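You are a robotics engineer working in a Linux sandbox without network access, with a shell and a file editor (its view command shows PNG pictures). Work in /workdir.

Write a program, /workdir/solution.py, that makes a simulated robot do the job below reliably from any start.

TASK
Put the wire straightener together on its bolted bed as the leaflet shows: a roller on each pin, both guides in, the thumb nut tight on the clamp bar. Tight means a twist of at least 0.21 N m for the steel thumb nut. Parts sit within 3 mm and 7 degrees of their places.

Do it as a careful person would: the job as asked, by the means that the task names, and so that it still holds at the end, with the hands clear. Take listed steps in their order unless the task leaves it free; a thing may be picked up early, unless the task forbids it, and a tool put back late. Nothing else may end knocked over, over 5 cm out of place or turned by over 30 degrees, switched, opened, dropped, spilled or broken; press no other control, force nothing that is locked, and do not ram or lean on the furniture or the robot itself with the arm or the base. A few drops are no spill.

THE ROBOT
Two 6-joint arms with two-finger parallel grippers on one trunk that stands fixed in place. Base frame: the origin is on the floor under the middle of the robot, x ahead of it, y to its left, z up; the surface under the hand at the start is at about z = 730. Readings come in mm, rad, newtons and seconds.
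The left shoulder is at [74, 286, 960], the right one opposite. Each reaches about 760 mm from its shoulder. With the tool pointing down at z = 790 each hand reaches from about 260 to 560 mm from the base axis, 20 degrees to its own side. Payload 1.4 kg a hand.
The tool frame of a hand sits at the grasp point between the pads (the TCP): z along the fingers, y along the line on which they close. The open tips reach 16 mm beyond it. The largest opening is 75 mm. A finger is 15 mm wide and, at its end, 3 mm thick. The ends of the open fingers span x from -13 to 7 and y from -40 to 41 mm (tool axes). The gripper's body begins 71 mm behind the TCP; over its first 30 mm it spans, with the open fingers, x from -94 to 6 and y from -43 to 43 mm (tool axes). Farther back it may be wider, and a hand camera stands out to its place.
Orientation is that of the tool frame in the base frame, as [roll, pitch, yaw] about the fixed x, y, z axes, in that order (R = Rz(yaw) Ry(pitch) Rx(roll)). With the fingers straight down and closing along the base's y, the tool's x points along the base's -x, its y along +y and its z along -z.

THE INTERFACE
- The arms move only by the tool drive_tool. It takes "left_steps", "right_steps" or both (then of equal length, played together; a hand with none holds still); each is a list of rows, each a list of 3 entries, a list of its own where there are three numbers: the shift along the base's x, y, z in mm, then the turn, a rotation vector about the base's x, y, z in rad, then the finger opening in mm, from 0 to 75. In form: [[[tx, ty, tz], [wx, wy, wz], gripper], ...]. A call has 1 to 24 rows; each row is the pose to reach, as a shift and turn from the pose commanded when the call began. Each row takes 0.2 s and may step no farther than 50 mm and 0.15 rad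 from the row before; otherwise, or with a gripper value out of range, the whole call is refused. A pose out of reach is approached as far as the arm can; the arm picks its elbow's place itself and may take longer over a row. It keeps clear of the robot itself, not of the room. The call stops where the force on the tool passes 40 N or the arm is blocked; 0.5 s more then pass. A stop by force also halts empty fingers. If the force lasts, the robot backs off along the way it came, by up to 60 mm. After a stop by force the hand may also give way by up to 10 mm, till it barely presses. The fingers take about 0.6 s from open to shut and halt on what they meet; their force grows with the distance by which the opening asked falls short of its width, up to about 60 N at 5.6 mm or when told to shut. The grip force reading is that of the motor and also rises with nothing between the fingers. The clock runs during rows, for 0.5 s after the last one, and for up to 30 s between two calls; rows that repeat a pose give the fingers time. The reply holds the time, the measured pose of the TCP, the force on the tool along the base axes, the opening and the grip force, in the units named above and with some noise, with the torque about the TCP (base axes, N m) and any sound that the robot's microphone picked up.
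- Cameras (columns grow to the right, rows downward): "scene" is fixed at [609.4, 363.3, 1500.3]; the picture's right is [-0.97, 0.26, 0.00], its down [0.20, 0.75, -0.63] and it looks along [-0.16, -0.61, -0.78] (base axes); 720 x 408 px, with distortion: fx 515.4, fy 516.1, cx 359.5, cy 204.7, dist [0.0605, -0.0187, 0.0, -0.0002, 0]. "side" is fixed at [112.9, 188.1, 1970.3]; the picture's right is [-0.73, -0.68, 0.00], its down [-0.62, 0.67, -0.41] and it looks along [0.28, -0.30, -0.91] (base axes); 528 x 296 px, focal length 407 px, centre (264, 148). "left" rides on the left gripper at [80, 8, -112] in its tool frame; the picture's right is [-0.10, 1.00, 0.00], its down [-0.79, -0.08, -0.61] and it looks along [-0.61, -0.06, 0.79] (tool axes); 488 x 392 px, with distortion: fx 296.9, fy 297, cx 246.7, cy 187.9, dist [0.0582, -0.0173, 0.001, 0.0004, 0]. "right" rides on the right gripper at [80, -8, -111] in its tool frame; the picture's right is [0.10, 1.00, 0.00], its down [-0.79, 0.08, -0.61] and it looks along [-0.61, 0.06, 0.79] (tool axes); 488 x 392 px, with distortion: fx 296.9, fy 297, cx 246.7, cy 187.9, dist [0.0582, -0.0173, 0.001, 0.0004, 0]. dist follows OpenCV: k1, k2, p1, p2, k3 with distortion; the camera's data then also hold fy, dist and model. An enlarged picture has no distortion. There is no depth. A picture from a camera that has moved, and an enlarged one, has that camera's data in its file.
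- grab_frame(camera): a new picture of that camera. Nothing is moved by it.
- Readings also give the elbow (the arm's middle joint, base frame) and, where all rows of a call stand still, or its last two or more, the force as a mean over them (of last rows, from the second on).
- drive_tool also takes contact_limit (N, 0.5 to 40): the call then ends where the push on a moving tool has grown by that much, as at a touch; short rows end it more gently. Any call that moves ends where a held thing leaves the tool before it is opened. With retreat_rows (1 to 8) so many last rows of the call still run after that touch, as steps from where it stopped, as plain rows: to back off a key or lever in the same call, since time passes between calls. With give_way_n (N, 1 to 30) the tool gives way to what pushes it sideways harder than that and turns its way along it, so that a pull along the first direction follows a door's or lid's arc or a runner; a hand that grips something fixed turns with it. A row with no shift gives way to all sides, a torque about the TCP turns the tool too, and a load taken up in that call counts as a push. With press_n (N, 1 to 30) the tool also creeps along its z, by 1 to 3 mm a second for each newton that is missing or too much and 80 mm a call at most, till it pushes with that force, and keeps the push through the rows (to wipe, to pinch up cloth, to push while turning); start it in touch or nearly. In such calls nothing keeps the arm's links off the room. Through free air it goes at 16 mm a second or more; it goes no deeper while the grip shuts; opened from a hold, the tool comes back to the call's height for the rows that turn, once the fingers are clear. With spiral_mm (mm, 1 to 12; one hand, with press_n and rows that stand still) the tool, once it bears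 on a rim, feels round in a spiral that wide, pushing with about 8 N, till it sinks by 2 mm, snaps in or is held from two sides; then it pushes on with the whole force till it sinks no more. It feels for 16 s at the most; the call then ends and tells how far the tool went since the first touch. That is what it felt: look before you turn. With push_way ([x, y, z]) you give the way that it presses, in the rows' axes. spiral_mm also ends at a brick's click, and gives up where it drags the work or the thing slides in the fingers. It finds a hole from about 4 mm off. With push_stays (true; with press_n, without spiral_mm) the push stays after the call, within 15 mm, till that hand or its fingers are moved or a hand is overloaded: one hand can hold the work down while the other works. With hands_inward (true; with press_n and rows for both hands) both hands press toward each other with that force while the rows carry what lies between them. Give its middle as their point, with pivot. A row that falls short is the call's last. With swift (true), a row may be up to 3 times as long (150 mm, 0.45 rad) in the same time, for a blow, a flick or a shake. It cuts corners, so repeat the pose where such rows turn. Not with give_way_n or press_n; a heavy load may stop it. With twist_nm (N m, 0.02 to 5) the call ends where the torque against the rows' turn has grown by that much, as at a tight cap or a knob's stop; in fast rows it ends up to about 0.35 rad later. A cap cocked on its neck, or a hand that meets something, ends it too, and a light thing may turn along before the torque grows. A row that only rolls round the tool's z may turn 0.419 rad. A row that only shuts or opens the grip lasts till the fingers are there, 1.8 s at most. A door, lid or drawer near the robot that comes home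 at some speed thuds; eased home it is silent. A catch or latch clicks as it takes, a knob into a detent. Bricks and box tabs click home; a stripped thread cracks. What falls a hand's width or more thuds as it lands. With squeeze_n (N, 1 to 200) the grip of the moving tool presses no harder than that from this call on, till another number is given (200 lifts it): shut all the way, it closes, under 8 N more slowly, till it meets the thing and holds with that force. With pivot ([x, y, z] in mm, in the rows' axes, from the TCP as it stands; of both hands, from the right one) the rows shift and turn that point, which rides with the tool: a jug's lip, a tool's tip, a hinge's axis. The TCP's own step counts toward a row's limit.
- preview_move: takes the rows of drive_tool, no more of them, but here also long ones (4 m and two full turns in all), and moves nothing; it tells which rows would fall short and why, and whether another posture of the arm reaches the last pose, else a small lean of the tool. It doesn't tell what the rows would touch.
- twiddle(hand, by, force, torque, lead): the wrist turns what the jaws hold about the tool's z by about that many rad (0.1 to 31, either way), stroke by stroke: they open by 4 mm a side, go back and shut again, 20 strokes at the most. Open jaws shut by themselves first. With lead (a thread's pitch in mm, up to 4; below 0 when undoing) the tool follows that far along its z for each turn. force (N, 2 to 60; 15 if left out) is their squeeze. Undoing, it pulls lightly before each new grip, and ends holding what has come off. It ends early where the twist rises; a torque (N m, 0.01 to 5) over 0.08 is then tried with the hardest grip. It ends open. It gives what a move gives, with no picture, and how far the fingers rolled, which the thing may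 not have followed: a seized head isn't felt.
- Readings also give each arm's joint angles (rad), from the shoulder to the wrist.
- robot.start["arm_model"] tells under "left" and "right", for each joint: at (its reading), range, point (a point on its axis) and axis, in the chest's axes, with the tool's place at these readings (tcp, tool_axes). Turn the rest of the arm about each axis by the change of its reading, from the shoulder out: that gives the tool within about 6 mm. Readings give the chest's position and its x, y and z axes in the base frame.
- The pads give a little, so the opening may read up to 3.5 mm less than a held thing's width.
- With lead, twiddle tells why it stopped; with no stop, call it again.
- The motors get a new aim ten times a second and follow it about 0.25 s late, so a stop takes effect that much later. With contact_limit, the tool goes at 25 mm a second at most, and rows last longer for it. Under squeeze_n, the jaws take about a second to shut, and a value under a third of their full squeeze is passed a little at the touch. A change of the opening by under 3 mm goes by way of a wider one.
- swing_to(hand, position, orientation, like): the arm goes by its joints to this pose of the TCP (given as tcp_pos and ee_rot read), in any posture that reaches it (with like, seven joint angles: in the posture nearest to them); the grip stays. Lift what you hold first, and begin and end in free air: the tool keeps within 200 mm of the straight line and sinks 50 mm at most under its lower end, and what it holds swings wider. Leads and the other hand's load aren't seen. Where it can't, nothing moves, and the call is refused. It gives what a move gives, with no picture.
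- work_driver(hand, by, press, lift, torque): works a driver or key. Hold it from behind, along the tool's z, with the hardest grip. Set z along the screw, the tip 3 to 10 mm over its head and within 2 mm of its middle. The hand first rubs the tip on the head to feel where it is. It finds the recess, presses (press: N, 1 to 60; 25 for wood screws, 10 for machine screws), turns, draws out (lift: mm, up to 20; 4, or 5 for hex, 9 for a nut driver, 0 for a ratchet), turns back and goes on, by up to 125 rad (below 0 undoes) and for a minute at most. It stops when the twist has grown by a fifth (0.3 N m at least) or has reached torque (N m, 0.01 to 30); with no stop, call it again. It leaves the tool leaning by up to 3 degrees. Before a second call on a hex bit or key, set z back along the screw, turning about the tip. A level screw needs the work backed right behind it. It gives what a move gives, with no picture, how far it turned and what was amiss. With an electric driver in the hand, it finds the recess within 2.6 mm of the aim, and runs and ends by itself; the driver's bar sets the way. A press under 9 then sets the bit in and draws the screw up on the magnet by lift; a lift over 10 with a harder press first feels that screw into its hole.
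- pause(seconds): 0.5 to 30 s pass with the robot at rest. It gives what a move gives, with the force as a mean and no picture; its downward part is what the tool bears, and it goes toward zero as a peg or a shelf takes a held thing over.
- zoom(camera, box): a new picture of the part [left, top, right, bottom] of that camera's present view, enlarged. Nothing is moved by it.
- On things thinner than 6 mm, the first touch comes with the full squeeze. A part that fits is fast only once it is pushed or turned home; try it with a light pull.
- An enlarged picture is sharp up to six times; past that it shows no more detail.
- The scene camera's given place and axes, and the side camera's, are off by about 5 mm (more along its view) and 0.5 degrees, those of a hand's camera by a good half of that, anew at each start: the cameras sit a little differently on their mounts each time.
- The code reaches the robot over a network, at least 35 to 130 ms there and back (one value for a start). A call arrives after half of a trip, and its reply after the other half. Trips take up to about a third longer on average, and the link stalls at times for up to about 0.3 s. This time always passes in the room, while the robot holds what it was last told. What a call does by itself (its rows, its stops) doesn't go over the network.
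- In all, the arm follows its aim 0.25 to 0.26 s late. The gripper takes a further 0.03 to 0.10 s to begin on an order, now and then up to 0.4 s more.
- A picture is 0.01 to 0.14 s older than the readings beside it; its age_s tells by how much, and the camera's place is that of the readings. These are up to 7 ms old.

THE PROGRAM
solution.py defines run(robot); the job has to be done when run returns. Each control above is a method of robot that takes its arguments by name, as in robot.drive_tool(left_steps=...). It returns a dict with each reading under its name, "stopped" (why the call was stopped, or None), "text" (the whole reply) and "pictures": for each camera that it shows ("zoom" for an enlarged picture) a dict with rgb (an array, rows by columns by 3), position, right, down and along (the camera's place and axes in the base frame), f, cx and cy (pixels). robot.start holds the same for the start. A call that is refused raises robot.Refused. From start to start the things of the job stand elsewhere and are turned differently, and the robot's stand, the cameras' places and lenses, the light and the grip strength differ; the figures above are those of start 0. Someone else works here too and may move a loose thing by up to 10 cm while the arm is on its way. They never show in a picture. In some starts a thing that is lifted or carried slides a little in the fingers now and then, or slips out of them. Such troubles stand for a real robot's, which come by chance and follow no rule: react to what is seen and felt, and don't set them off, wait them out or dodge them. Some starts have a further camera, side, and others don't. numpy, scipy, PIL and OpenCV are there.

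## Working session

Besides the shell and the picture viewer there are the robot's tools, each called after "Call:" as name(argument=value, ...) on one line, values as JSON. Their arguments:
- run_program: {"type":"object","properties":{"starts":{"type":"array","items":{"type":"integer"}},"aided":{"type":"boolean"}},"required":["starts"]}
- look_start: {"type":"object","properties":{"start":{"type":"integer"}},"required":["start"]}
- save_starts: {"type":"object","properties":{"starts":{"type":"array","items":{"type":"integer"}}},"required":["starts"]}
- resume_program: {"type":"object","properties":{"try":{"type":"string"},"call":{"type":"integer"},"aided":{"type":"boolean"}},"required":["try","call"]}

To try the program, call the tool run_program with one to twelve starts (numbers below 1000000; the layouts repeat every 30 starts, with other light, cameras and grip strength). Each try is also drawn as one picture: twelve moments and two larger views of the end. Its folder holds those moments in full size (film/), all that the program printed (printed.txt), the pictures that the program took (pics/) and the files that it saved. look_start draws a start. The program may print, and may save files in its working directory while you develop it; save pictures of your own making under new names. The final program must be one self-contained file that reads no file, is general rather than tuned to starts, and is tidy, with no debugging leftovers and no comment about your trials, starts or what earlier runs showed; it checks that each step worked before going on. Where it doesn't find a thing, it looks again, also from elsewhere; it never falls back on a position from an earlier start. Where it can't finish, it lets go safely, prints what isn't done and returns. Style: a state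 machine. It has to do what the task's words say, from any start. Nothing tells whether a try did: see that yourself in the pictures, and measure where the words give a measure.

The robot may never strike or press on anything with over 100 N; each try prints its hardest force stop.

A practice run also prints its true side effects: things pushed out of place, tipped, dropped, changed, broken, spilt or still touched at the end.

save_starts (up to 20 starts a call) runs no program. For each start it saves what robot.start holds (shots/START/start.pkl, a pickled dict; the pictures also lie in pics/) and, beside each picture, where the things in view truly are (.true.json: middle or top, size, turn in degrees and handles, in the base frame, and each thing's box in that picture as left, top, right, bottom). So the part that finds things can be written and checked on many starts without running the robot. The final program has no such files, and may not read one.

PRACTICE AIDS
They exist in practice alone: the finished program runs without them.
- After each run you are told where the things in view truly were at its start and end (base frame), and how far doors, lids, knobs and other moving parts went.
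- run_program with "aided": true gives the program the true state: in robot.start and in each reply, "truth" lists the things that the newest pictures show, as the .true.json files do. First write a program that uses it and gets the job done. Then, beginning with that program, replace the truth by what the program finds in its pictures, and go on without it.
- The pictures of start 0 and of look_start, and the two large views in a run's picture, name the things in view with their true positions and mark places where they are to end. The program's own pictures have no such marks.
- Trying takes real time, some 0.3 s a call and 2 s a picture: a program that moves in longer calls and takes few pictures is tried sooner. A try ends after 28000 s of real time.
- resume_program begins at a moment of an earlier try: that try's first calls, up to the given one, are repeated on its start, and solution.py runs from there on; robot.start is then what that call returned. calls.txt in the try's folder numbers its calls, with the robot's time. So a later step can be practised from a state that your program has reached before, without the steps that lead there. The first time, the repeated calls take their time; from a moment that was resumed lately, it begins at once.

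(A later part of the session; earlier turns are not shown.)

```bash
cd /workdir; for s in 4 12; do echo == $s; grep -E "DEPTH roller|SEAT roller|PLAN roller|SETBACK" runs/020_start$s/log.txt | cut -c1-190 | head -70; done
```

```text
== 4
 166  246.2   SETBACK Setback in INSERT: the thumb nut's place is out of this hand's reach truth [23.9 -8.2 70. ] yaw -93 tilt 1
 469  770.0   PLAN roller right cost 0.3 width 32 pick (22.0 -256.1 19.2 yaw -180 lean 15.0) place (-7.7 25.3 60.8 yaw -170 lean 15.0) seat
 486  797.3   DEPTH roller try 0 aim [0. 0.] seen 2.3 [1.8 0.8] kin 4.7 truth [-14.   18.9  59. ] yaw -117 tilt 2
 494  806.1   DEPTH roller try 1 aim [-1.2 -0.4] seen 2.1 [0.7 0.5] kin 4.0 truth [-14.   18.9  59. ] yaw -117 tilt 2
 502  815.1   DEPTH roller try 2 aim [-1.9 -0.9] seen 2.2 [-0.3  0.4] kin 3.3 truth [-15.   18.9  59. ] yaw -117 tilt 2
 510  823.8   DEPTH roller try 3 aim [-1.8 -1.7] seen 2.1 [ 0.1 -1.7] kin 2.6 truth [-15.   16.9  59. ] yaw -117 tilt 2
 518  832.8   DEPTH roller try 4 aim [-2.7 -0.8] seen 2.2 [-1.4  0.3] kin 3.0 truth [-16.   18.9  59. ] yaw -117 tilt 2
 526  841.8   DEPTH roller try 5 aim [-1.2 -1.6] seen 2.1 [ 0.9 -0.6] kin 3.3 truth [-14.   17.9  59. ] yaw -117 tilt 2
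 534  850.8   DEPTH roller try 6 aim [-2.8 -1.6] seen 2.2 [-0.7  0.2] kin 3.0 truth [-16.   18.9  59. ] yaw -117 tilt 2
 542  859.8   DEPTH roller try 7 aim [-2.2  0.6] seen 2.2 [-2.7  0.2] kin 3.6 truth [-18.  19.  59.] yaw -117 tilt 2
 550  868.8   DEPTH roller try 8 aim [-1.2  1.5] seen 2.1 [-1.   1.7] kin 3.5 truth [-16.   19.9  59. ] yaw -117 tilt 2
 558  877.4   DEPTH roller try 9 aim [-1.6 -1.8] seen 2.0 [-0.3 -0.8] kin 3.2 truth [-16.   17.9  59. ] yaw -117 tilt 2
 566  886.6   DEPTH roller try 10 aim [-0.2  1.3] seen 2.2 [1.7 2.2] kin 3.2 truth [-13.   20.9  59. ] yaw -117 tilt 2
 574  895.2   DEPTH roller try 11 aim [-2.9 -2.5] seen 2.1 [-2.1 -2.2] kin 4.0 truth [-18.  16.  59.] yaw -117 tilt 2
 575  897.3   SETBACK Setback in INSERT: the roller does not go in truth [-18.  16.  75.] yaw -117 tilt 2
 576  898.5   PLAN roller right cost 0.3 width 32 pick (22.3 -257.0 18.8 yaw -175 lean 16.6) place (-230.2 178.6 22.1 yaw -116 lean 16.9) STOPOVER
 583  914.5   PLAN roller right cost 0.2 width 32 pick (-230.4 179.3 20.7 yaw -120 lean 15.0) place (-7.8 25.2 60.7 yaw -175 lean 15.0) seat
 601  939.1   DEPTH roller try 0 aim [0. 0.] seen 2.1 [1.  0.3] kin 4.5 truth [-14.   18.9  59. ] yaw -116 tilt 2
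 609  947.9   DEPTH roller try 1 aim [-1.  -0.4] seen 2.2 [0.6 0.6] kin 4.0 truth [-15.   18.9  59. ] yaw -116 tilt 2
 617  956.8   DEPTH roller try 2 aim [-1.5 -1.1] seen 2.1 [-2.7 -1. ] kin 3.2 truth [-17.  18.  59.] yaw -116 tilt 2
 625  965.6   DEPTH roller try 3 aim [-0.5 -0.8] seen 2.2 [-1.1 -1. ] kin 3.3 truth [-16.   17.9  59. ] yaw -116 tilt 2
 633  973.9   DEPTH roller try 4 aim [-0.2  0.2] seen 2.2 [1.8 0.3] kin 3.8 truth [-13.   18.9  59. ] yaw -116 tilt 2
 641  982.7   DEPTH roller try 5 aim [-1.2  0.2] seen 2.1 [0.1 0.6] kin 3.2 truth [-14.   18.9  59. ] yaw -116 tilt 2
 649  991.6   DEPTH roller try 6 aim [-0.8 -1.2] seen 2.2 [1.3 0.2] kin 3.2 truth [-13.   18.9  59. ] yaw -116 tilt 2
 657 1000.6   DEPTH roller try 7 aim [-2.6 -0.3] seen 2.2 [-1.6  0.5] kin 3.2 truth [-16.   18.9  59. ] yaw -116 tilt 2
 665 1009.9   DEPTH roller try 8 aim [-1.  -2.1] seen 2.1 [-0.1 -1.4] kin 3.5 truth [-15.   17.9  59. ] yaw -117 tilt 2
 673 1018.9   DEPTH roller try 9 aim [-1.6  1. ] seen 2.2 [0.2 1.4] kin 3.2 truth [-15.   19.9  59. ] yaw -117 tilt 2
 681 1027.8   DEPTH roller try 10 aim [-0.4 -2.4] seen 2.1 [ 0.5 -1.7] kin 3.0 truth [-14.   16.9  59. ] yaw -117 tilt 2
 689 1036.5   DEPTH roller try 11 aim [-2.4  1.1] seen 2.0 [-1.3  1.2] kin 3.2 truth [-16.   19.9  59. ] yaw -117 tilt 2
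 690 1038.6   SETBACK Setback in INSERT: the roller does not go in truth [-17.  20.  74.] yaw -117 tilt 2
 691 1039.8   PLAN roller right cost 0.3 width 31 pick (-228.6 181.6 19.8 yaw -121 lean 15.9) place (-198.5 61.3 21.2 yaw -130 lean 16.1) STOPOVER
 698 1055.0   PLAN roller right cost 0.2 width 32 pick (-200.5 59.4 20.7 yaw -130 lean 15.0) place (-7.5 25.3 60.7 yaw -175 lean 15.0) seat
 706 1067.9   SETBACK Setback in CARRY: the roller slipped out truth [-197.8   60.6    7. ] yaw -70 tilt 0
 716 1075.4   PLAN roller right cost 0.3 width 32 pick (-191.8 63.2 18.7 yaw -130 lean 15.0) place (-7.4 25.1 61.0 yaw -160 lean 14.8) seat
 718 1101.3   PLAN roller right cost 0.2 width 32 pick (-191.5 72.4 18.7 yaw -130 lean 15.0) place (-7.5 25.3 61.0 yaw -179 lean 14.8) seat
 735 1125.6   DEPTH roller try 0 aim [0. 0.] seen 2.4 [1.4 0.6] kin 5.0 truth [-14.   18.9  59. ] yaw -117 tilt 2
 743 1134.1   DEPTH roller try 1 aim [-0.9 -0.3] seen 2.3 [0.6 0.1] kin 4.2 truth [-14.   18.9  59. ] yaw -117 tilt 2
 751 1143.1   DEPTH roller try 2 aim [-1.6 -0.6] seen 2.3 [-2.9 -0.5] kin 3.2 truth [-18.  18.  59.] yaw -117 tilt 1
 759 1152.1   DEPTH roller try 3 aim [-0.6 -0.5] seen 2.3 [1.4 0.4] kin 3.9 truth [-13.   18.9  59. ] yaw -118 tilt 2
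 767 1160.8   DEPTH roller try 4 aim [-1.6 -0.9] seen 2.3 [-0.2  0.4] kin 4.1 truth [-15.   18.9  59. ] yaw -118 tilt 2
 775 1169.8   DEPTH roller try 5 aim [-1.7 -1.9] seen 2.3 [-0.3 -1.9] kin 2.8 truth [-15.   16.9  59. ] yaw -118 tilt 2
 783 1178.7   DEPTH roller try 6 aim [-2.3 -0.2] seen 2.3 [-0.6  1.1] kin 3.0 truth [-15.   19.9  59. ] yaw -118 tilt 2
 791 1187.6   DEPTH roller try 7 aim [-2.3 -1.7] seen 2.4 [-0.3 -1.1] kin 3.4 truth [-15.   17.9  59. ] yaw -118 tilt 2
 799 1196.5   DEPTH roller try 8 aim [-3.2 -0.5] seen 2.4 [-1.2  0.7] kin 3.5 truth [-16.   18.9  59. ] yaw -118 tilt 2
 807 1205.4   DEPTH roller try 9 aim [-0.4 -2.5] seen 2.4 [ 1.2 -1.7] kin 3.2 truth [-14.   16.9  59. ] yaw -118 tilt 2
 815 1214.3   DEPTH roller try 10 aim [-1.5  1.4] seen 2.5 [-0.7  1.4] kin 3.5 truth [-15.   19.9  59. ] yaw -118 tilt 2
 823 1222.8   DEPTH roller try 11 aim [-2.8 -1.5] seen 2.1 [0.6 0.4] kin 4.6 truth [-14.   18.9  59. ] yaw -119 tilt 2
 824 1224.8   SETBACK Setback in INSERT: the roller does not go in truth [-16.   17.9  76. ] yaw -119 tilt 2
 825 1226.1   PLAN roller right cost 0.3 width 32 pick (-191.9 70.6 22.2 yaw -132 lean 16.6) place (-199.8 149.6 23.5 yaw -125 lean 16.5) STOPOVER
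 832 1241.3   PLAN roller right cost 0.2 width 32 pick (-200.4 149.3 20.7 yaw -120 lean 15.0) place (-7.0 25.1 60.7 yaw -175 lean 15.0) seat
 850 1265.7   DEPTH roller try 0 aim [0. 0.] seen 3.7 [2.6 1.2] kin 5.4 truth [-12.   19.9  57. ] yaw -117 tilt 2
 856 1271.3   SEAT roller pic 857 sup 0.76 shown 0.60 [1.3 0.5 -1.7 | -0.0 0.0 -0.0] ev 20 True truth [-12.   18.9  33. ] yaw -117 tilt 0
 856 1271.3   PLAN roller right cost 0.1 width 32 pick (-177.5 -114.6 18.6 yaw -150 lean 10.0) place (-6.7 -26.6 60.5 yaw -160 lean 9.9) seat
 873 1296.0   DEPTH roller try 0 aim [0. 0.] seen 3.9 [2.6 0.9] kin 6.0 truth [-13.2 -33.1  57. ] yaw 74 tilt 2
 879 1301.6   SEAT roller pic 880 sup 0.76 shown 0.61 [1.4 0.2 -1.3 | -0.0 0.0 -0.0] ev 21 True truth [-12.2 -33.1  33. ] yaw 74 tilt 0
 879 1301.6   PLAN roller right cost 0.3 width 32 pick (-158.7 -254.7 19.2 yaw -180 lean 15.0) place (-37.2 -0.3 60.8 yaw -150 lean 15.0) seat
 897 1327.9   DEPTH roller try 0 aim [0. 0.] seen 5.8 [1.4 1. ] kin 7.3 truth [-43.1  -7.   55. ] yaw 16 tilt 2
 903 1333.6   SEAT roller pic 904 sup 0.71 shown 0.61 [0.6 0.6 -0.9 | -0.1 -0.0 -0.0] ev 18 True truth [-42.1  -6.   33. ] yaw 18 tilt 0
 903 1333.6   PLAN roller right cost 2.3 width 32 pick (-14.3 -363.4 19.5 yaw 90 lean 30.0) place (-39.6 -53.8 60.9 yaw -150 lean 30.2) seat
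 906 1341.3   PLAN roller right cost 2.7 width 32 pick (-15.6 -371.4 19.3 yaw 90 lean 35.0) place (-40.4 -54.2 60.6 yaw -151 lean 35.3) seat
 924 1366.2   DEPTH roller try 0 aim [0. 0.] seen 6.5 [1.8 1.4] kin 7.0 truth [-43.2 -59.   54. ] yaw -121 tilt 1
 930 1371.8   SEAT roller pic 931 sup 0.58 shown 0.52 [4.3 2.8 -3.2 | -0.0 0.2 -0.1] ev 9 False truth [-42.2 -58.   33. ] yaw -123 tilt 0
 933 1375.4   SEAT roller pic 934 sup 0.61 shown 0.56 [1.6 0.2 -1.3 | 0.0 -0.0 0.0] ev 11 True truth [-42.2 -58.   33. ] yaw -123 tilt 0
 933 1375.4   PLAN roller right cost 4.2 width 32 pick (-199.6 -386.2 18.2 yaw 90 lean 45.0) place (-42.2 49.9 59.7 yaw -160 lean 45.2) seat
 935 1380.8   PLAN roller right cost 5.2 width 32 pick (-200.3 -394.5 18.2 yaw 90 lean 45.0) place (-42.3 50.2 59.7 yaw -163 lean 45.2) seat
 952 1404.0   DEPTH roller try 0 aim [0. 0.] seen 5.8 [2. 1.] kin 6.5 truth [-43.9  45.   54. ] yaw -158 tilt 0
 958 1409.8   SEAT roller pic 959 sup 0.68 shown 0.56 [0.5 0.7 -1.1 | 0.1 -0.2 0.0] ev 14 True truth [-42.9  46.   33. ] yaw -162 tilt 0
1018 1493.7   SEAT roller pic 1019 sup 0.69 shown 0.56 [1.1 -0.1 -1.0 | -0.0 0.0 -0.0] ev 16 True truth [-12.   18.9  33. ] yaw -117 tilt 0
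1020 1493.7   SEAT roller pic 1021 sup 0.73 shown 0.55 [2.3 -1.2 -1.7 | 0.0 -0.0 0.0] ev 17 True truth [-12.2 -33.1  33. ] yaw 74 tilt 0
1022 1493.7   SEAT roller pic 1023 sup 0.68 shown 0.58 [0.7 0.2 -0.7 | 0.0 -0.0 0.0] ev 15 True truth [-42.1  -6.   33. ] yaw 18 tilt 0
== 12
 403  680.2   PLAN roller right cost 0.5 width 32 pick (-29.9 -325.0 19.7 yaw 170 lean 20.0) place (-9.4 25.1 61.0 yaw -150 lean 20.0) seat
 411  695.9   SETBACK Setback in CARRY: the roller slipped out truth [ -41.2 -312.3    7. ] yaw -78 tilt 0
 421  702.9   PLAN roller right cost 0.5 width 32 pick (-97.2 -290.6 19.7 yaw 180 lean 20.0) place (-9.3 25.1 61.0 yaw -150 lean 19.9) seat
 438  748.0   DEPTH roller try 0 aim [0. 0.] seen 2.3 [1.4 1.6] kin 4.0 truth [-21.1  20.7  59. ] yaw -69 tilt 2
 446  756.8   DEPTH roller try 1 aim [-0.7 -0.8] seen 2.4 [-0.5 -0.1] kin 3.3 truth [-23.1  18.7  59. ] yaw -70 tilt 1
 454  765.8   DEPTH roller try 2 aim [ 0. -1.] seen 2.4 [-1.  -1.1] kin 3.8 truth [-23.1  16.7  59. ] yaw -70 tilt 1
 462  774.3   DEPTH roller try 3 aim [ 0.8 -0.3] seen 2.2 [2.7 0.9] kin 3.5 truth [-19.1  18.7  59. ] yaw -70 tilt 2
 470  783.2   DEPTH roller try 4 aim [-0.2 -0.8] seen 2.2 [ 1.  -0.4] kin 4.2 truth [-21.1  17.7  59. ] yaw -70 tilt 2
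 478  791.9   DEPTH roller try 5 aim [-1.5  0.4] seen 2.2 [0.3 1.1] kin 3.5 truth [-21.1  19.7  59. ] yaw -70 tilt 2
 486  800.5   DEPTH roller try 6 aim [-2.7  0.2] seen 2.2 [-1.6 -0.1] kin 3.3 truth [-23.1  18.7  59. ] yaw -70 tilt 1
 494  809.1   DEPTH roller try 7 aim [-0.8 -1.7] seen 2.2 [ 0.7 -0.3] kin 3.6 truth [-21.1  17.7  59. ] yaw -70 tilt 2
 502  818.0   DEPTH roller try 8 aim [-2.4  0.7] seen 2.3 [0.2 1.7] kin 3.5 truth [-22.1  19.7  59. ] yaw -70 tilt 2
 510  826.6   DEPTH roller try 9 aim [-1.5 -2.9] seen 2.3 [-0.6 -1. ] kin 3.2 truth [-22.1  17.7  59. ] yaw -70 tilt 2
 518  835.2   DEPTH roller try 10 aim [-3.   0.2] seen 2.2 [-0.3  1.6] kin 2.8 truth [-22.1  19.7  59. ] yaw -70 tilt 2
 526  844.0   DEPTH roller try 11 aim [-1.1 -3.4] seen 2.2 [ 0.4 -1.4] kin 3.1 truth [-21.1  16.7  59. ] yaw -70 tilt 2
 527  846.0   SETBACK Setback in INSERT: the roller does not go in truth [-23.1  14.7  74. ] yaw -70 tilt 1
 528  847.1   PLAN roller right cost 0.6 width 31 pick (-93.8 -291.6 16.8 yaw -174 lean 21.3) place (-171.1 148.0 20.5 yaw -126 lean 21.6) STOPOVER
 535  861.6   PLAN roller right cost 0.5 width 32 pick (-170.9 148.5 20.9 yaw -120 lean 20.0) place (-8.8 24.4 60.9 yaw -145 lean 20.0) seat
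 553  885.0   DEPTH roller try 0 aim [0. 0.] seen 2.0 [1.6 0.9] kin 4.2 truth [-20.1  18.7  59. ] yaw -69 tilt 2
 561  893.5   DEPTH roller try 1 aim [-1.  -0.5] seen 2.3 [1.9 1.5] kin 3.6 truth [-19.1  19.7  59. ] yaw -69 tilt 2
 569  901.7   DEPTH roller try 2 aim [-2.  -1.2] seen 2.1 [0.7 0.9] kin 4.3 truth [-20.1  18.7  59. ] yaw -69 tilt 2
 577  910.5   DEPTH roller try 3 aim [-2.5 -1.9] seen 1.8 [-2.2 -1.7] kin 3.5 truth [-23.1  16.7  59. ] yaw -69 tilt 2
 585  919.0   DEPTH roller try 4 aim [-1.5 -1.1] seen 2.3 [1.4 1.3] kin 3.3 truth [-20.1  19.7  59. ] yaw -69 tilt 2
 593  927.9   DEPTH roller try 5 aim [-2.4 -1.9] seen 2.0 [-0.2  0.4] kin 2.6 truth [-21.1  18.7  59. ] yaw -69 tilt 2
 601  936.4   DEPTH roller try 6 aim [-2.1 -2.7] seen 1.8 [ 0.4 -1.3] kin 3.3 truth [-21.1  16.7  59. ] yaw -70 tilt 2
 609  945.1   DEPTH roller try 7 aim [-3.4 -1.7] seen 2.0 [-1.5 -0.2] kin 2.9 truth [-23.1  17.7  59. ] yaw -69 tilt 2
 617  953.8   DEPTH roller try 8 aim [-2.1 -2.4] seen 1.9 [-0.6 -2.2] kin 3.1 truth [-22.1  15.7  59. ] yaw -70 tilt 2
 625  962.2   DEPTH roller try 9 aim [-2.5  0.1] seen 2.0 [-2.8  0. ] kin 2.8 truth [-24.1  17.7  59. ] yaw -70 tilt 2
 633  970.8   DEPTH roller try 10 aim [-1.5  0.9] seen 2.1 [0.7 2. ] kin 2.4 truth [-21.1  19.7  59. ] yaw -69 tilt 2
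 641  979.5   DEPTH roller try 11 aim [-1.  -1.3] seen 1.9 [ 0.  -2.1] kin 3.0 truth [-21.1  16.7  59. ] yaw -69 tilt 2
 642  981.5   SETBACK Setback in INSERT: the roller does not go in truth [-23.1  15.7  75. ] yaw -69 tilt 1
 643  982.7   PLAN roller right cost 0.6 width 31 pick (-171.9 151.7 18.2 yaw -121 lean 20.8) place (-170.1 149.3 19.4 yaw -120 lean 21.1) STOPOVER
 650  997.3   PLAN roller right cost 0.5 width 32 pick (-170.9 148.5 20.9 yaw -120 lean 20.0) place (-8.5 24.5 60.9 yaw -155 lean 20.0) seat
 667 1018.5   DEPTH roller try 0 aim [0. 0.] seen 2.4 [2.  0.8] kin 4.7 truth [-19.1  19.7  59. ] yaw -80 tilt 2
 675 1027.3   DEPTH roller try 1 aim [-1.  -0.4] seen 2.1 [-0.  -0.4] kin 3.7 truth [-21.1  18.7  59. ] yaw -80 tilt 1
 683 1035.8   DEPTH roller try 2 aim [-1.2  0.3] seen 2.3 [1.6 1. ] kin 3.5 truth [-20.1  19.7  59. ] yaw -80 tilt 2
 691 1043.9   DEPTH roller try 3 aim [-2.4 -0.2] seen 2.2 [-1.8 -0.1] kin 4.4 truth [-24.1  18.7  59. ] yaw -80 tilt 2
 699 1052.6   DEPTH roller try 4 aim [-1.5  0.2] seen 2.2 [-0.3  0.3] kin 3.6 truth [-22.1  18.7  59. ] yaw -80 tilt 2
 707 1061.1   DEPTH roller try 5 aim [-0.8 -1.4] seen 2.4 [1.4 0.1] kin 3.4 truth [-20.1  18.7  59. ] yaw -80 tilt 2
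 715 1069.4   DEPTH roller try 6 aim [-1.7 -2.4] seen 2.3 [-0.9 -1.8] kin 3.1 truth [-22.1  16.7  59. ] yaw -80 tilt 2
 723 1077.9   DEPTH roller try 7 aim [-1.8  0.8] seen 2.1 [0.  2.2] kin 3.2 truth [-21.1  20.7  59. ] yaw -80 tilt 2
 731 1086.0   DEPTH roller try 8 aim [-0.5 -2.5] seen 1.1 [ 1.5 -0.5] kin 3.3 truth [-20.1  17.7  60. ] yaw -80 tilt 2
 739 1094.8   DEPTH roller try 9 aim [-3.  -0.6] seen 2.2 [-1.   0.2] kin 3.7 truth [-22.1  18.7  59. ] yaw -80 tilt 2
 747 1103.5   DEPTH roller try 10 aim [-1.2 -2.9] seen 2.3 [ 0.3 -2. ] kin 3.1 truth [-21.1  16.7  59. ] yaw -80 tilt 2
 755 1112.0   DEPTH roller try 11 aim [-3.2  0.5] seen 2.3 [-2.3  1.6] kin 3.1 truth [-24.1  19.7  59. ] yaw -80 tilt 2
 756 1114.0   SETBACK Setback in INSERT: the roller does not go in truth [-25.1  19.7  72. ] yaw -80 tilt 1
 757 1115.2   PLAN roller right cost 0.6 width 31 pick (-169.6 147.6 19.3 yaw -119 lean 20.6) place (-170.8 148.1 20.2 yaw -120 lean 20.9) STOPOVER
 764 1129.6   PLAN roller right cost 0.5 width 32 pick (-170.9 148.5 20.9 yaw -120 lean 20.0) place (-8.5 24.6 60.9 yaw -155 lean 20.0) seat
 782 1152.1   DEPTH roller try 0 aim [0. 0.] seen 2.3 [0.9 1.1] kin 4.1 truth [-20.1  19.7  59. ] yaw -79 tilt 2
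 790 1161.0   DEPTH roller try 1 aim [-0.7 -0.8] seen 2.4 [1.7 0.7] kin 3.1 truth [-20.1  19.7  59. ] yaw -79 tilt 2
 798 1169.7   DEPTH roller try 2 aim [-1.7 -1.3] seen 2.2 [-0.  -0.2] kin 3.3 truth [-21.1  18.7  59. ] yaw -79 tilt 2
 806 1178.2   DEPTH roller try 3 aim [-2.3 -1.1] seen 2.5 [-1.2  0.8] kin 3.0 truth [-23.1  18.7  59. ] yaw -79 tilt 2
 812 1184.5   SEAT roller pic 813 sup 0.71 shown 0.57 [0.4 1.1 -1.8 | 0.0 -0.0 0.0] ev 18 True truth [-19.1  20.7  33. ] yaw -79 tilt 0
 812 1184.5   PLAN roller right cost 0.1 width 32 pick (-29.1 -308.9 20.0 yaw -180 lean 15.0) place (-8.0 -26.9 60.8 yaw -150 lean 14.9) seat
 829 1209.8   DEPTH roller try 0 aim [0. 0.] seen 2.6 [2.4 0.6] kin 4.6 truth [-19.3 -33.3  59. ] yaw -48 tilt 2
 835 1215.8   SEAT roller pic 836 sup 0.74 shown 0.60 [1.8 0.3 -1.3 | -0.0 0.0 -0.0] ev 18 True truth [-18.3 -32.3  33. ] yaw -48 tilt 0
 835 1215.8   PLAN roller right cost 0.3 width 32 pick (-148.7 52.1 19.2 yaw -130 lean 15.0) place (-37.1 -0.4 60.8 yaw -150 lean 14.8) seat
 853 1239.8   DEPTH roller try 0 aim [0. 0.] seen 2.3 [1.7 1.4] kin 4.7 truth [-49.2  -5.2  58. ] yaw -7 tilt 3
 861 1248.2   DEPTH roller try 1 aim [-0.9 -0.7] seen 2.4 [ 1.8 -0.1] kin 4.3 truth [-48.2  -6.2  59. ] yaw -7 tilt 3
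 869 1257.2   DEPTH roller try 2 aim [-2.  -0.6] seen 2.4 [-1.7 -0.4] kin 3.1 truth [-52.2  -7.2  59. ] yaw -7 tilt 2
 877 1265.8   DEPTH roller try 3 aim [-1.  -0.4] seen 2.4 [0.2 0.2] kin 3.5 truth [-50.2  -6.2  59. ] yaw -7 tilt 2
 885 1274.5   DEPTH roller try 4 aim [-1.3 -1. ] seen 2.2 [-0.7 -0.8] kin 3.5 truth [-51.2  -7.2  59. ] yaw -7 tilt 2
 893 1283.2   DEPTH roller try 5 aim [-1.4  0.6] seen 2.4 [1.1 1.7] kin 3.9 truth [-49.2  -5.2  58. ] yaw -7 tilt 2
 901 1291.5   DEPTH roller try 6 aim [-2.4  0.3] seen 2.1 [-0.   0.8] kin 3.3 truth [-50.2  -6.2  59. ] yaw -7 tilt 2
 909 1300.3   DEPTH roller try 7 aim [-1.5 -2.2] seen 2.3 [-0.3 -1.1] kin 3.5 truth [-51.2  -7.2  59. ] yaw -7 tilt 2
 917 1308.9   DEPTH roller try 8 aim [-2.9  0.6] seen 2.3 [-2.8  0.7] kin 3.3 truth [-53.2  -6.2  59. ] yaw -7 tilt 2
 925 1317.7   DEPTH roller try 9 aim [ 0.1 -2. ] seen 2.0 [ 0.7 -2.2] kin 3.4 truth [-50.2  -9.2  59. ] yaw -7 tilt 2
 933 1326.3   DEPTH roller try 10 aim [-1.7  1.4] seen 2.1 [0.  3.3] kin 4.4 truth [-50.2  -3.2  59. ] yaw -7 tilt 2
 941 1335.0   DEPTH roller try 11 aim [-2.2  0.2] seen 2.2 [-0.5  0. ] kin 3.5 truth [-50.2  -6.2  59. ] yaw -7 tilt 2
 942 1337.0   SETBACK Setback in INSERT: the roller does not go in truth [-53.2  -8.2  71. ] yaw -7 tilt 1
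```

```bash
cd /workdir; cat src/rec.py src/lg.sh src/lib.py; ls runs | tail -30; ls dev
```

```text
import sys;sys.path.insert(0,'/workdir/src')
from lib import *
SH={k:v.shape for k,v in list(globals().items()) if isinstance(v,Kind)};SH['BED']=BED
def load(run):
    R=pickle.load(open(f'/workdir/runs/{run}/rec.pkl','rb'))
    return R
def picfile(run,pic):
    calls=[int(l.split()[0])+1 for l in open(f'/workdir/runs/{run}/calls.txt') if 'zoom' in l or 'grab' in l]
    files=sorted([f for f in glob.glob(f'/workdir/runs/{run}/pics/*.png') if '/000_' not in f],key=lambda f:int(os.path.basename(f).split('_')[0]))
    return files[calls.index(pic)]
def view_of(run,r):
    v=View.__new__(View);v.__dict__=dict(r['view']);v.screens=[Solid(*s) for s in v.screens]
    f=picfile(run,r['pic'])
    v.rgb=cv2.imread(f)[:,:,::-1].copy();v.soft=softened(v.rgb);return v
if __name__=='__main__':
    run=sys.argv[1];pics=list(map(int,sys.argv[2].split(',')));R=load(run);ims=[]
    k=float(sys.argv[3]) if len(sys.argv)>3 else 1
    for p in pics:
        rs=[r for r in R if r['pic']==p]
        v=view_of(run,rs[-1]);im=None
        im=draw(v,[],k,gamma=.8)
        for j,r in enumerate(rs):
            w=view_of(run,r)
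            for q in w.outline(SH[r['shape']],r['pose'],250)[1]:cv2.circle(im,tuple((((q+.5)*k-.5)*16).astype(int)),12,[(0,0,255),(255,255,0),(0,255,255)][j%3],-1,cv2.LINE_AA,4)
        im=im[::-1,::-1].copy();cv2.putText(im,str(p),(4,16),0,.5,(0,255,255),1);ims.append(im)
    mosaic(ims,int(sys.argv[4]) if len(sys.argv)>4 else 3)
#!/bin/bash
# brief log: lg.sh RUN [from] [to]
awk -v a=${2:-0} -v b=${3:-99999} '$1>=a && $1<=b' /workdir/runs/$1/log.txt | grep -E "PLAN|SETBACK|DEPTH|SEAT|STOPPED|TEXT|loose|locate|Error|line |END|SHOVE|SEARCH" | sed -E 's/ +/ /g' | cut -c1-${W:-170}
"""dev only: load all source parts into one namespace"""
import glob,pickle,json,time,sys,os
for _f in sorted(glob.glob('/workdir/src/p[0-9]*.py')): exec(compile(open(_f).read(),_f,'exec'))
np.set_printoptions(precision=2,suppress=True,linewidth=170)
def mosaic(ims,cols,out='/tmp/a.png',W=None):
    if W: ims=[cv2.resize(i,(W,int(i.shape[0]*W/i.shape[1])),interpolation=cv2.INTER_AREA if W<i.shape[1] else cv2.INTER_CUBIC) for i in ims]
    h=max(i.shape[0] for i in ims);w=max(i.shape[1] for i in ims)
    rows=(len(ims)+cols-1)//cols;M=np.zeros((rows*h,cols*w,3),'u1')
    for k,i in enumerate(ims): M[k//cols*h:k//cols*h+i.shape[0],k%cols*w:k%cols*w+i.shape[1]]=i
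    cv2.imwrite(out,M)
def draw(view,items,k=1,flip=False,gamma=1,text=None):
    im=(255*(view.rgb[:,:,::-1]/255.)**gamma).astype('u1');im=cv2.resize(im,None,fx=k,fy=k,interpolation=cv2.INTER_CUBIC).copy()
    for j,(shape,pose) in enumerate(items):
        for p in view.outline(shape,pose)[1]:cv2.circle(im,tuple((((p+.5)*k-.5)*16).astype(int)),10,[(0,0,255),(255,255,0),(0,255,255),(255,0,255)][j%4],-1,cv2.LINE_AA,4)
    if flip:im=im[::-1,::-1].copy()
    if text is not None:cv2.putText(im,str(text),(4,16),0,.5,(0,0,0),3);cv2.putText(im,str(text),(4,16),0,.5,(0,255,255),1)
    return im
def shot(s): return pickle.load(open(f'/workdir/shots/{s}/start.pkl','rb'))
def truth(s): return json.load(open(f'/workdir/shots/{s}/pics/000_scene.true.json'))['things']
SHOTS=list(range(20))+list(range(30,50))
def readpose(r,h): return pose_of(Rotation.from_euler('xyz',r[h+'_ee_rot']).as_matrix(),r[h+'_tcp_pos'])
def plot(series,cols=3,size=(420,300),out='/tmp/a.png'):
    ims=[]
    for title,groups in series:
        im=np.full((size[1],size[0],3),255,'u1');al=np.vstack([np.c_[x,y] for x,y in groups]);lo,hi=al.min(0),al.max(0)+1e-9
        P=lambda p:(int(10+(p[0]-lo[0])/(hi[0]-lo[0])*(size[0]-20)),int(size[1]-10-(p[1]-lo[1])/(hi[1]-lo[1])*(size[1]-30)))
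        cv2.line(im,P((lo[0],0)),P((hi[0],0)),(200,200,200));cv2.line(im,P((0,lo[1])),P((0,hi[1])),(200,200,200))
        for g,(x,y) in enumerate(groups):
            for p in zip(x,y):cv2.circle(im,P(p),2,[(200,0,0),(0,0,220),(0,150,0),(0,140,200),(180,0,180),(0,0,0)][g%6],-1)
        cv2.putText(im,f'{title} x {lo[0]:.2f}..{hi[0]:.2f} y {lo[1]:.2f}..{hi[1]:.2f}',(4,14),0,.45,(0,0,0),1);ims.append(im)
    mosaic(ims,cols,out)
015_start4
016_start0
016_start1
016_start11
016_start12
016_start17
016_start2
016_start3
016_start4
016_start5
017_start0
017_start11
017_start12
017_start17
017_start2
017_start4
017_start5
018_start0
018_start1
018_start7
019_start0
019_start7
020_start0
020_start1
020_start12
020_start2
020_start4
020_start5
020_start7
020_start9
ba.pkl
base.py
beds.pkl
cal.pkl
cal7.py
e1.py
e2.py
e3.py
e4.py
e5.py
fit0.py
kin0.py
m1.py
m2.py
m3.py
m4.py
m5.py
m6.py
m7.py
m8.py
m9.py
models.py
plan.py
reach.py
show.py
sight.pkl
sight.py
```

```bash
cd /workdir; sed -n '/^ 825 /,/^ 880 /p' runs/020_start4/log.txt | cut -c1-200 | head -90
```

```text
 825 1226.1   glide r (-8.8 23.8 93.5 yaw 180 lean 16.7) miss [0.3 0.1 1.9 | -0.1 0.1 0.0] F [-0.6  0.4 -1.7] gap 31.1
 825 1226.1   PLAN roller right cost 0.3 width 32 pick (-191.9 70.6 22.2 yaw -132 lean 16.6) place (-199.8 149.6 23.5 yaw -125 lean 16.5) STOPOVER
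 825 1226.1 CARRY cpu 113
 826 1232.6   travel r (-199.8 149.6 93.5 yaw -125 lean 16.5) miss [-1.5 -1.4 -2.4 | 0.0 0.1 -0.1] F [-0.9 -1.  -1.9] gap 31.1
 826 1232.6 SET_DOWN cpu 113
 827 1232.6   HOLD roller pic 828 sups 0.67/26 0.67/26 0.32/-3 0.35/-0 change [-0.2 0.1 0.3 | -0.3 0.2 1.0] now (-201.4 149.7 74.5 yaw 4 lean 0.8) truth [-206.6  137.6   74. ] yaw -63 tilt 1
 828 1234.8   glide r (-200.0 149.4 31.7 yaw -124 lean 16.6) miss [0.1 0.3 1.6 | 0.3 -0.0 -0.1] F [ 0.5 -1.1 -0.3] gap 31.1
 830 1238.0   fingers 38.1 -> 38.0 0.0 N, hand moved [1.0 1.0 -0.7 | -0.0 -0.2 0.0]
 831 1239.5   glide r (-199.3 150.3 38.3 yaw -124 lean 16.9) miss [0.2 0.6 1.1 | 0.1 -0.0 0.0] F [ 0.8  0.5 -1.2] gap 38.0
 832 1241.3   glide r (-199.3 150.3 87.5 yaw -124 lean 16.9) miss [0.8 1.2 0.9 | 0.2 -0.1 0.1] F [ 0.1 -1.1 -0.3] gap 38.0
 832 1241.3 CHOOSE cpu 113
 832 1241.3   PLAN roller right cost 0.2 width 32 pick (-200.4 149.3 20.7 yaw -120 lean 15.0) place (-7.0 25.1 60.7 yaw -175 lean 15.0) seat
 832 1241.3 APPROACH cpu 116
 833 1245.6   travel r (-209.3 133.9 87.2 yaw -120 lean 15.0) miss [-0.2 -2.4 -0.8 | -0.4 0.1 -0.3] F [ 2.7  3.1 -0.8] gap 39.9
 834 1245.6   locate roller pic 835 score 0.52 [0.1 2.0 -1.7 | -0.1 -0.0 0.3] (-199.9 152.0 5.3 yaw 15 lean 0.1)
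 834 1245.6    truth [-204.6  138.6    7. ] yaw -62 tilt 0
 834 1245.6 GRASP cpu 116
 835 1247.8   glide r (-200.2 151.3 35.6 yaw -120 lean 15.0) miss [1.4 1.6 1.1 | 0.2 -0.4 0.0] F [-0.8 -3.3  1.1] gap 39.9
 836 1247.8   locate roller pic 837 score 0.57 [-1.2 -0.7 0.1 | -0.1 0.0 -1.1] (-201.0 151.3 5.4 yaw 14 lean 0.2)
 837 1249.2   glide r (-201.4 150.6 31.6 yaw -121 lean 14.8) miss [-0.3 -1.4 -2.0 | -0.2 -0.1 0.4] F [0.9 0.6 0. ] gap 39.9
 838 1250.4   glide r (-201.4 150.6 31.6 yaw -121 lean 14.8) miss [-0.3 -0.1 -0.0 | -0.0 0.1 0.4] F [-0.8 -0.6 -0.8] gap 39.9
 839 1252.0   glide r (-201.4 150.7 19.1 yaw -121 lean 14.8) miss [0.8 0.1 1.4 | 0.0 -0.2 -0.2] F [0.  0.8 1.2] gap 39.9
 840 1253.2   fingers 0 -> 31.3 53.1 N, hand moved [-0.0 -0.0 -0.5 | 0.0 0.0 0.1]
 841 1255.1   glide r (-201.4 150.7 92.2 yaw -121 lean 14.8) miss [-0.2 0.1 -0.8 | -0.1 0.0 0.1] F [-0.3 -0.3 -2.7] gap 31.3
 841 1255.1 CARRY cpu 116
 842 1258.8   travel r (-6.5 25.1 92.1 yaw -175 lean 15.1) miss [-1.4 1.5 2.3 | 0.2 0.1 0.2] F [-5.5 -2.8 -1.4] gap 31.3
 843 1258.8   camera pic 844 wide False sup 0.73 shown 0.47 [0.5 -0.3 0.8 | 0.2 -0.1 0.1] sd [0.4 0.6 0.3 | 0.1 0.2 0.1]
 843 1258.8 INSERT cpu 116
 844 1258.8   HOLD roller pic 845 sups 0.68/26 0.68/26 0.43/5 0.38/-0 change [1.2 0.3 -0.7 | 0.1 1.3 -0.1] now (-8.6 26.9 80.7 yaw -40 lean 1.3) truth [-17.  20.  83.] yaw -117 tilt 1
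 845 1260.8   glide r (-5.4 24.9 86.7 yaw -175 lean 16.4) miss [-1.6 -0.5 -3.2 | -0.0 0.4 -0.1] F [ 5.4  2.9 -1.4] gap 31.3
 846 1260.8   camera pic 847 wide False sup 0.72 shown 0.49 [-0.6 -0.3 -1.6 | -0.0 0.2 0.0] sd [0.4 0.5 0.3 | 0.1 0.1 0.1]
 846 1260.8   fit PIN pic 847 sup 0.74 shown 0.22 [0.0 -0.2 0.0 | -0.0 -0.0 0.0] sd [0.3 0.1 0.1 | 0.2 0.2 1.0]
 847 1262.2   glide r (-5.4 24.9 81.7 yaw -175 lean 16.4) miss [-0.3 -0.2 -1.4 | 0.1 0.0 -0.0] F [ 4.4  2.7 -2.6] gap 31.3
 848 1263.6   glide r (-5.4 24.9 76.7 yaw -175 lean 16.4) miss [-0.3 0.0 2.1 | -0.1 -0.1 -0.1] F [-2.5 -1.6 -1.7] gap 31.3
 850 1265.7   camera pic 851 wide False sup 0.73 shown 0.47 [0.5 0.6 1.7 | -0.0 -0.3 -0.1] sd [0.3 0.5 0.3 | 0.1 0.1 0.1]
 850 1265.7   DEPTH roller try 0 aim [0. 0.] seen 3.7 [2.6 1.2] kin 5.4 truth [-12.   19.9  57. ] yaw -117 tilt 2
 850 1265.7 LOWER cpu 116
 851 1267.4 RELEASE cpu 116
 852 1268.7   fingers 37.72623556396195 -> 38.1 0.0 N, hand moved [0.7 0.3 0.4 | 0.1 -0.1 0.0]
 853 1269.9   glide r (-1.9 25.0 74.7 yaw -175 lean 16.4) miss [1.9 0.9 -0.3 | -0.0 -0.1 -0.1] F [-1.7  0.  -1.8] gap 38.1
 854 1271.3   glide r (-1.9 25.0 87.3 yaw -175 lean 16.4) miss [0.1 -0.0 -0.0 | 0.0 0.0 0.0] F [ 1.5  0.6 -1.7] gap 38.1
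 854 1271.3 CHECK cpu 116
 855 1271.3   camera pic 856 wide False sup 0.69 shown 0.44 [0.3 0.5 -0.0 | -0.1 -0.0 -0.1] sd [0.4 0.5 0.3 | 0.1 0.1 0.1]
 856 1271.3   SEAT roller pic 857 sup 0.76 shown 0.60 [1.3 0.5 -1.7 | -0.0 0.0 -0.0] ev 20 True truth [-12.   18.9  33. ] yaw -117 tilt 0
 856 1271.3 CHOOSE cpu 117
 856 1271.3   PLAN roller right cost 0.1 width 32 pick (-177.5 -114.6 18.6 yaw -150 lean 10.0) place (-6.7 -26.6 60.5 yaw -160 lean 9.9) seat
 856 1271.3 APPROACH cpu 119
 857 1277.9   travel r (-188.0 -120.6 87.0 yaw -150 lean 10.0) miss [-0.9 -2.1 -1.4 | -0.2 -0.2 -0.3] F [0.7 1.9 0.2] gap 40.0
 858 1277.9   locate roller pic 859 score 0.57 [1.6 3.2 0.8 | 0.0 -0.0 -0.5] (-176.0 -111.4 5.9 yaw -1 lean 0.3)
 858 1277.9    truth [-184.4 -117.5    7. ] yaw 84 tilt 0
 858 1277.9 GRASP cpu 120
 859 1280.1   glide r (-175.9 -111.3 36.0 yaw -150 lean 10.0) miss [3.0 0.1 1.0 | -0.1 -0.4 0.5] F [-0.3 -1.4  0.4] gap 40.0
 860 1280.1   locate roller pic 861 score 0.58 [-0.9 0.3 -0.7 | -0.1 0.0 -0.3] (-176.9 -111.1 5.2 yaw -1 lean 0.2)
 861 1281.5   glide r (-176.8 -111.1 31.3 yaw -151 lean 10.0) miss [-1.6 0.4 -0.7 | 0.1 0.1 0.2] F [ 0.3 -1.7  1.4] gap 40.0
 862 1283.2   glide r (-176.8 -111.0 18.8 yaw -151 lean 10.0) miss [-0.9 0.6 1.0 | 0.2 0.2 -0.2] F [ 0.  -1.1  1.2] gap 40.0
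 863 1284.4   fingers 0 -> 30.8 52.7 N, hand moved [-0.0 -0.0 -0.2 | -0.1 0.1 -0.1]
 864 1286.3   glide r (-176.8 -111.0 91.6 yaw -151 lean 10.0) miss [-0.2 1.1 -0.5 | 0.1 0.1 -0.0] F [-0.1  1.1 -2.1] gap 30.8
 864 1286.3 CARRY cpu 120
 865 1289.1   travel r (-7.2 -26.8 91.6 yaw -160 lean 9.8) miss [-0.7 0.9 2.5 | -0.1 0.1 0.1] F [-3.3 -2.4 -1.2] gap 30.8
 866 1289.1   camera pic 867 wide False sup 0.72 shown 0.60 [0.4 0.4 1.1 | 0.1 -0.0 0.0] sd [0.5 0.6 0.5 | 0.2 0.2 0.1]
 866 1289.1 INSERT cpu 120
 867 1289.1   HOLD roller pic 868 sups 0.69/24 0.69/24 0.40/3 0.42/-0 change [-0.7 0.4 1.3 | 0.0 2.2 -0.2] now (-6.2 -24.3 79.6 yaw -10 lean 2.3) truth [-14.1 -31.1  82. ] yaw 74 tilt 1
 868 1291.0   glide r (-8.5 -27.7 87.6 yaw -160 lean 12.1) miss [-0.8 -0.7 -2.3 | -0.2 0.4 -0.2] F [ 4.2  3.1 -1.5] gap 30.8
 869 1291.0   camera pic 870 wide False sup 0.70 shown 0.65 [-0.8 0.5 -1.6 | -0.0 0.2 0.1] sd [0.5 0.6 0.5 | 0.1 0.2 0.1]
 869 1291.0   fit PIN pic 870 sup 0.63 shown 0.21 [-0.1 0.1 0.0 | 0.0 0.0 -0.0] sd [0.3 0.1 0.1 | 0.2 0.2 1.0]
 870 1292.4   glide r (-8.5 -27.7 82.6 yaw -160 lean 12.1) miss [-0.1 -0.1 0.1 | 0.1 0.0 0.0] F [ 0.7  1.1 -1.6] gap 30.8
 871 1294.0   glide r (-8.5 -27.7 77.6 yaw -160 lean 12.1) miss [-0.0 -0.1 -0.1 | 0.1 -0.1 0.0] F [-4.9 -2.6  0.1] gap 30.8
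 873 1296.0   camera pic 874 wide False sup 0.71 shown 0.63 [0.7 -0.1 2.1 | 0.0 -0.2 -0.0] sd [0.4 0.5 0.4 | 0.1 0.2 0.1]
 873 1296.0   DEPTH roller try 0 aim [0. 0.] seen 3.9 [2.6 0.9] kin 6.0 truth [-13.2 -33.1  57. ] yaw 74 tilt 2
 873 1296.0 LOWER cpu 120
 874 1297.9 RELEASE cpu 120
 875 1299.1   fingers 37.78586734033827 -> 38.0 0.1 N, hand moved [1.0 0.6 0.6 | 0.1 -0.1 0.0]
 876 1300.3   glide r (-4.2 -26.4 76.1 yaw -160 lean 12.5) miss [0.3 0.2 -0.2 | 0.1 -0.2 0.1] F [ 0.9  0.4 -1.8] gap 38.0
 877 1301.6   glide r (-4.2 -26.4 87.2 yaw -160 lean 12.5) miss [0.2 0.5 0.5 | 0.0 -0.1 -0.1] F [ 0.   0.2 -1.6] gap 38.0
 877 1301.6 CHECK cpu 120
 878 1301.6   camera pic 879 wide False sup 0.73 shown 0.60 [0.4 -0.8 0.0 | -0.0 -0.0 -0.1] sd [0.5 0.6 0.5 | 0.1 0.2 0.1]
 879 1301.6   SEAT roller pic 880 sup 0.76 shown 0.61 [1.4 0.2 -1.3 | -0.0 0.0 -0.0] ev 21 True truth [-12.2 -33.1  33. ] yaw 74 tilt 0
 879 1301.6 CHOOSE cpu 120
 879 1301.6   PLAN roller right cost 0.3 width 32 pick (-158.7 -254.7 19.2 yaw -180 lean 15.0) place (-37.2 -0.3 60.8 yaw -150 lean 15.0) seat
 879 1301.6 APPROACH cpu 122
 880 1307.6   travel r (-177.0 -254.7 87.2 yaw -180 lean 15.0) miss [-0.7 2.0 -1.1 | 0.1 -0.2 -0.1] F [ 2.6 -0.8 -0.7] gap 39.4
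```

```bash
cd /workdir; python3 src/rec.py 020_start4 845,857,868,880,837,847 1.1 3
```

```text
(no output)
```

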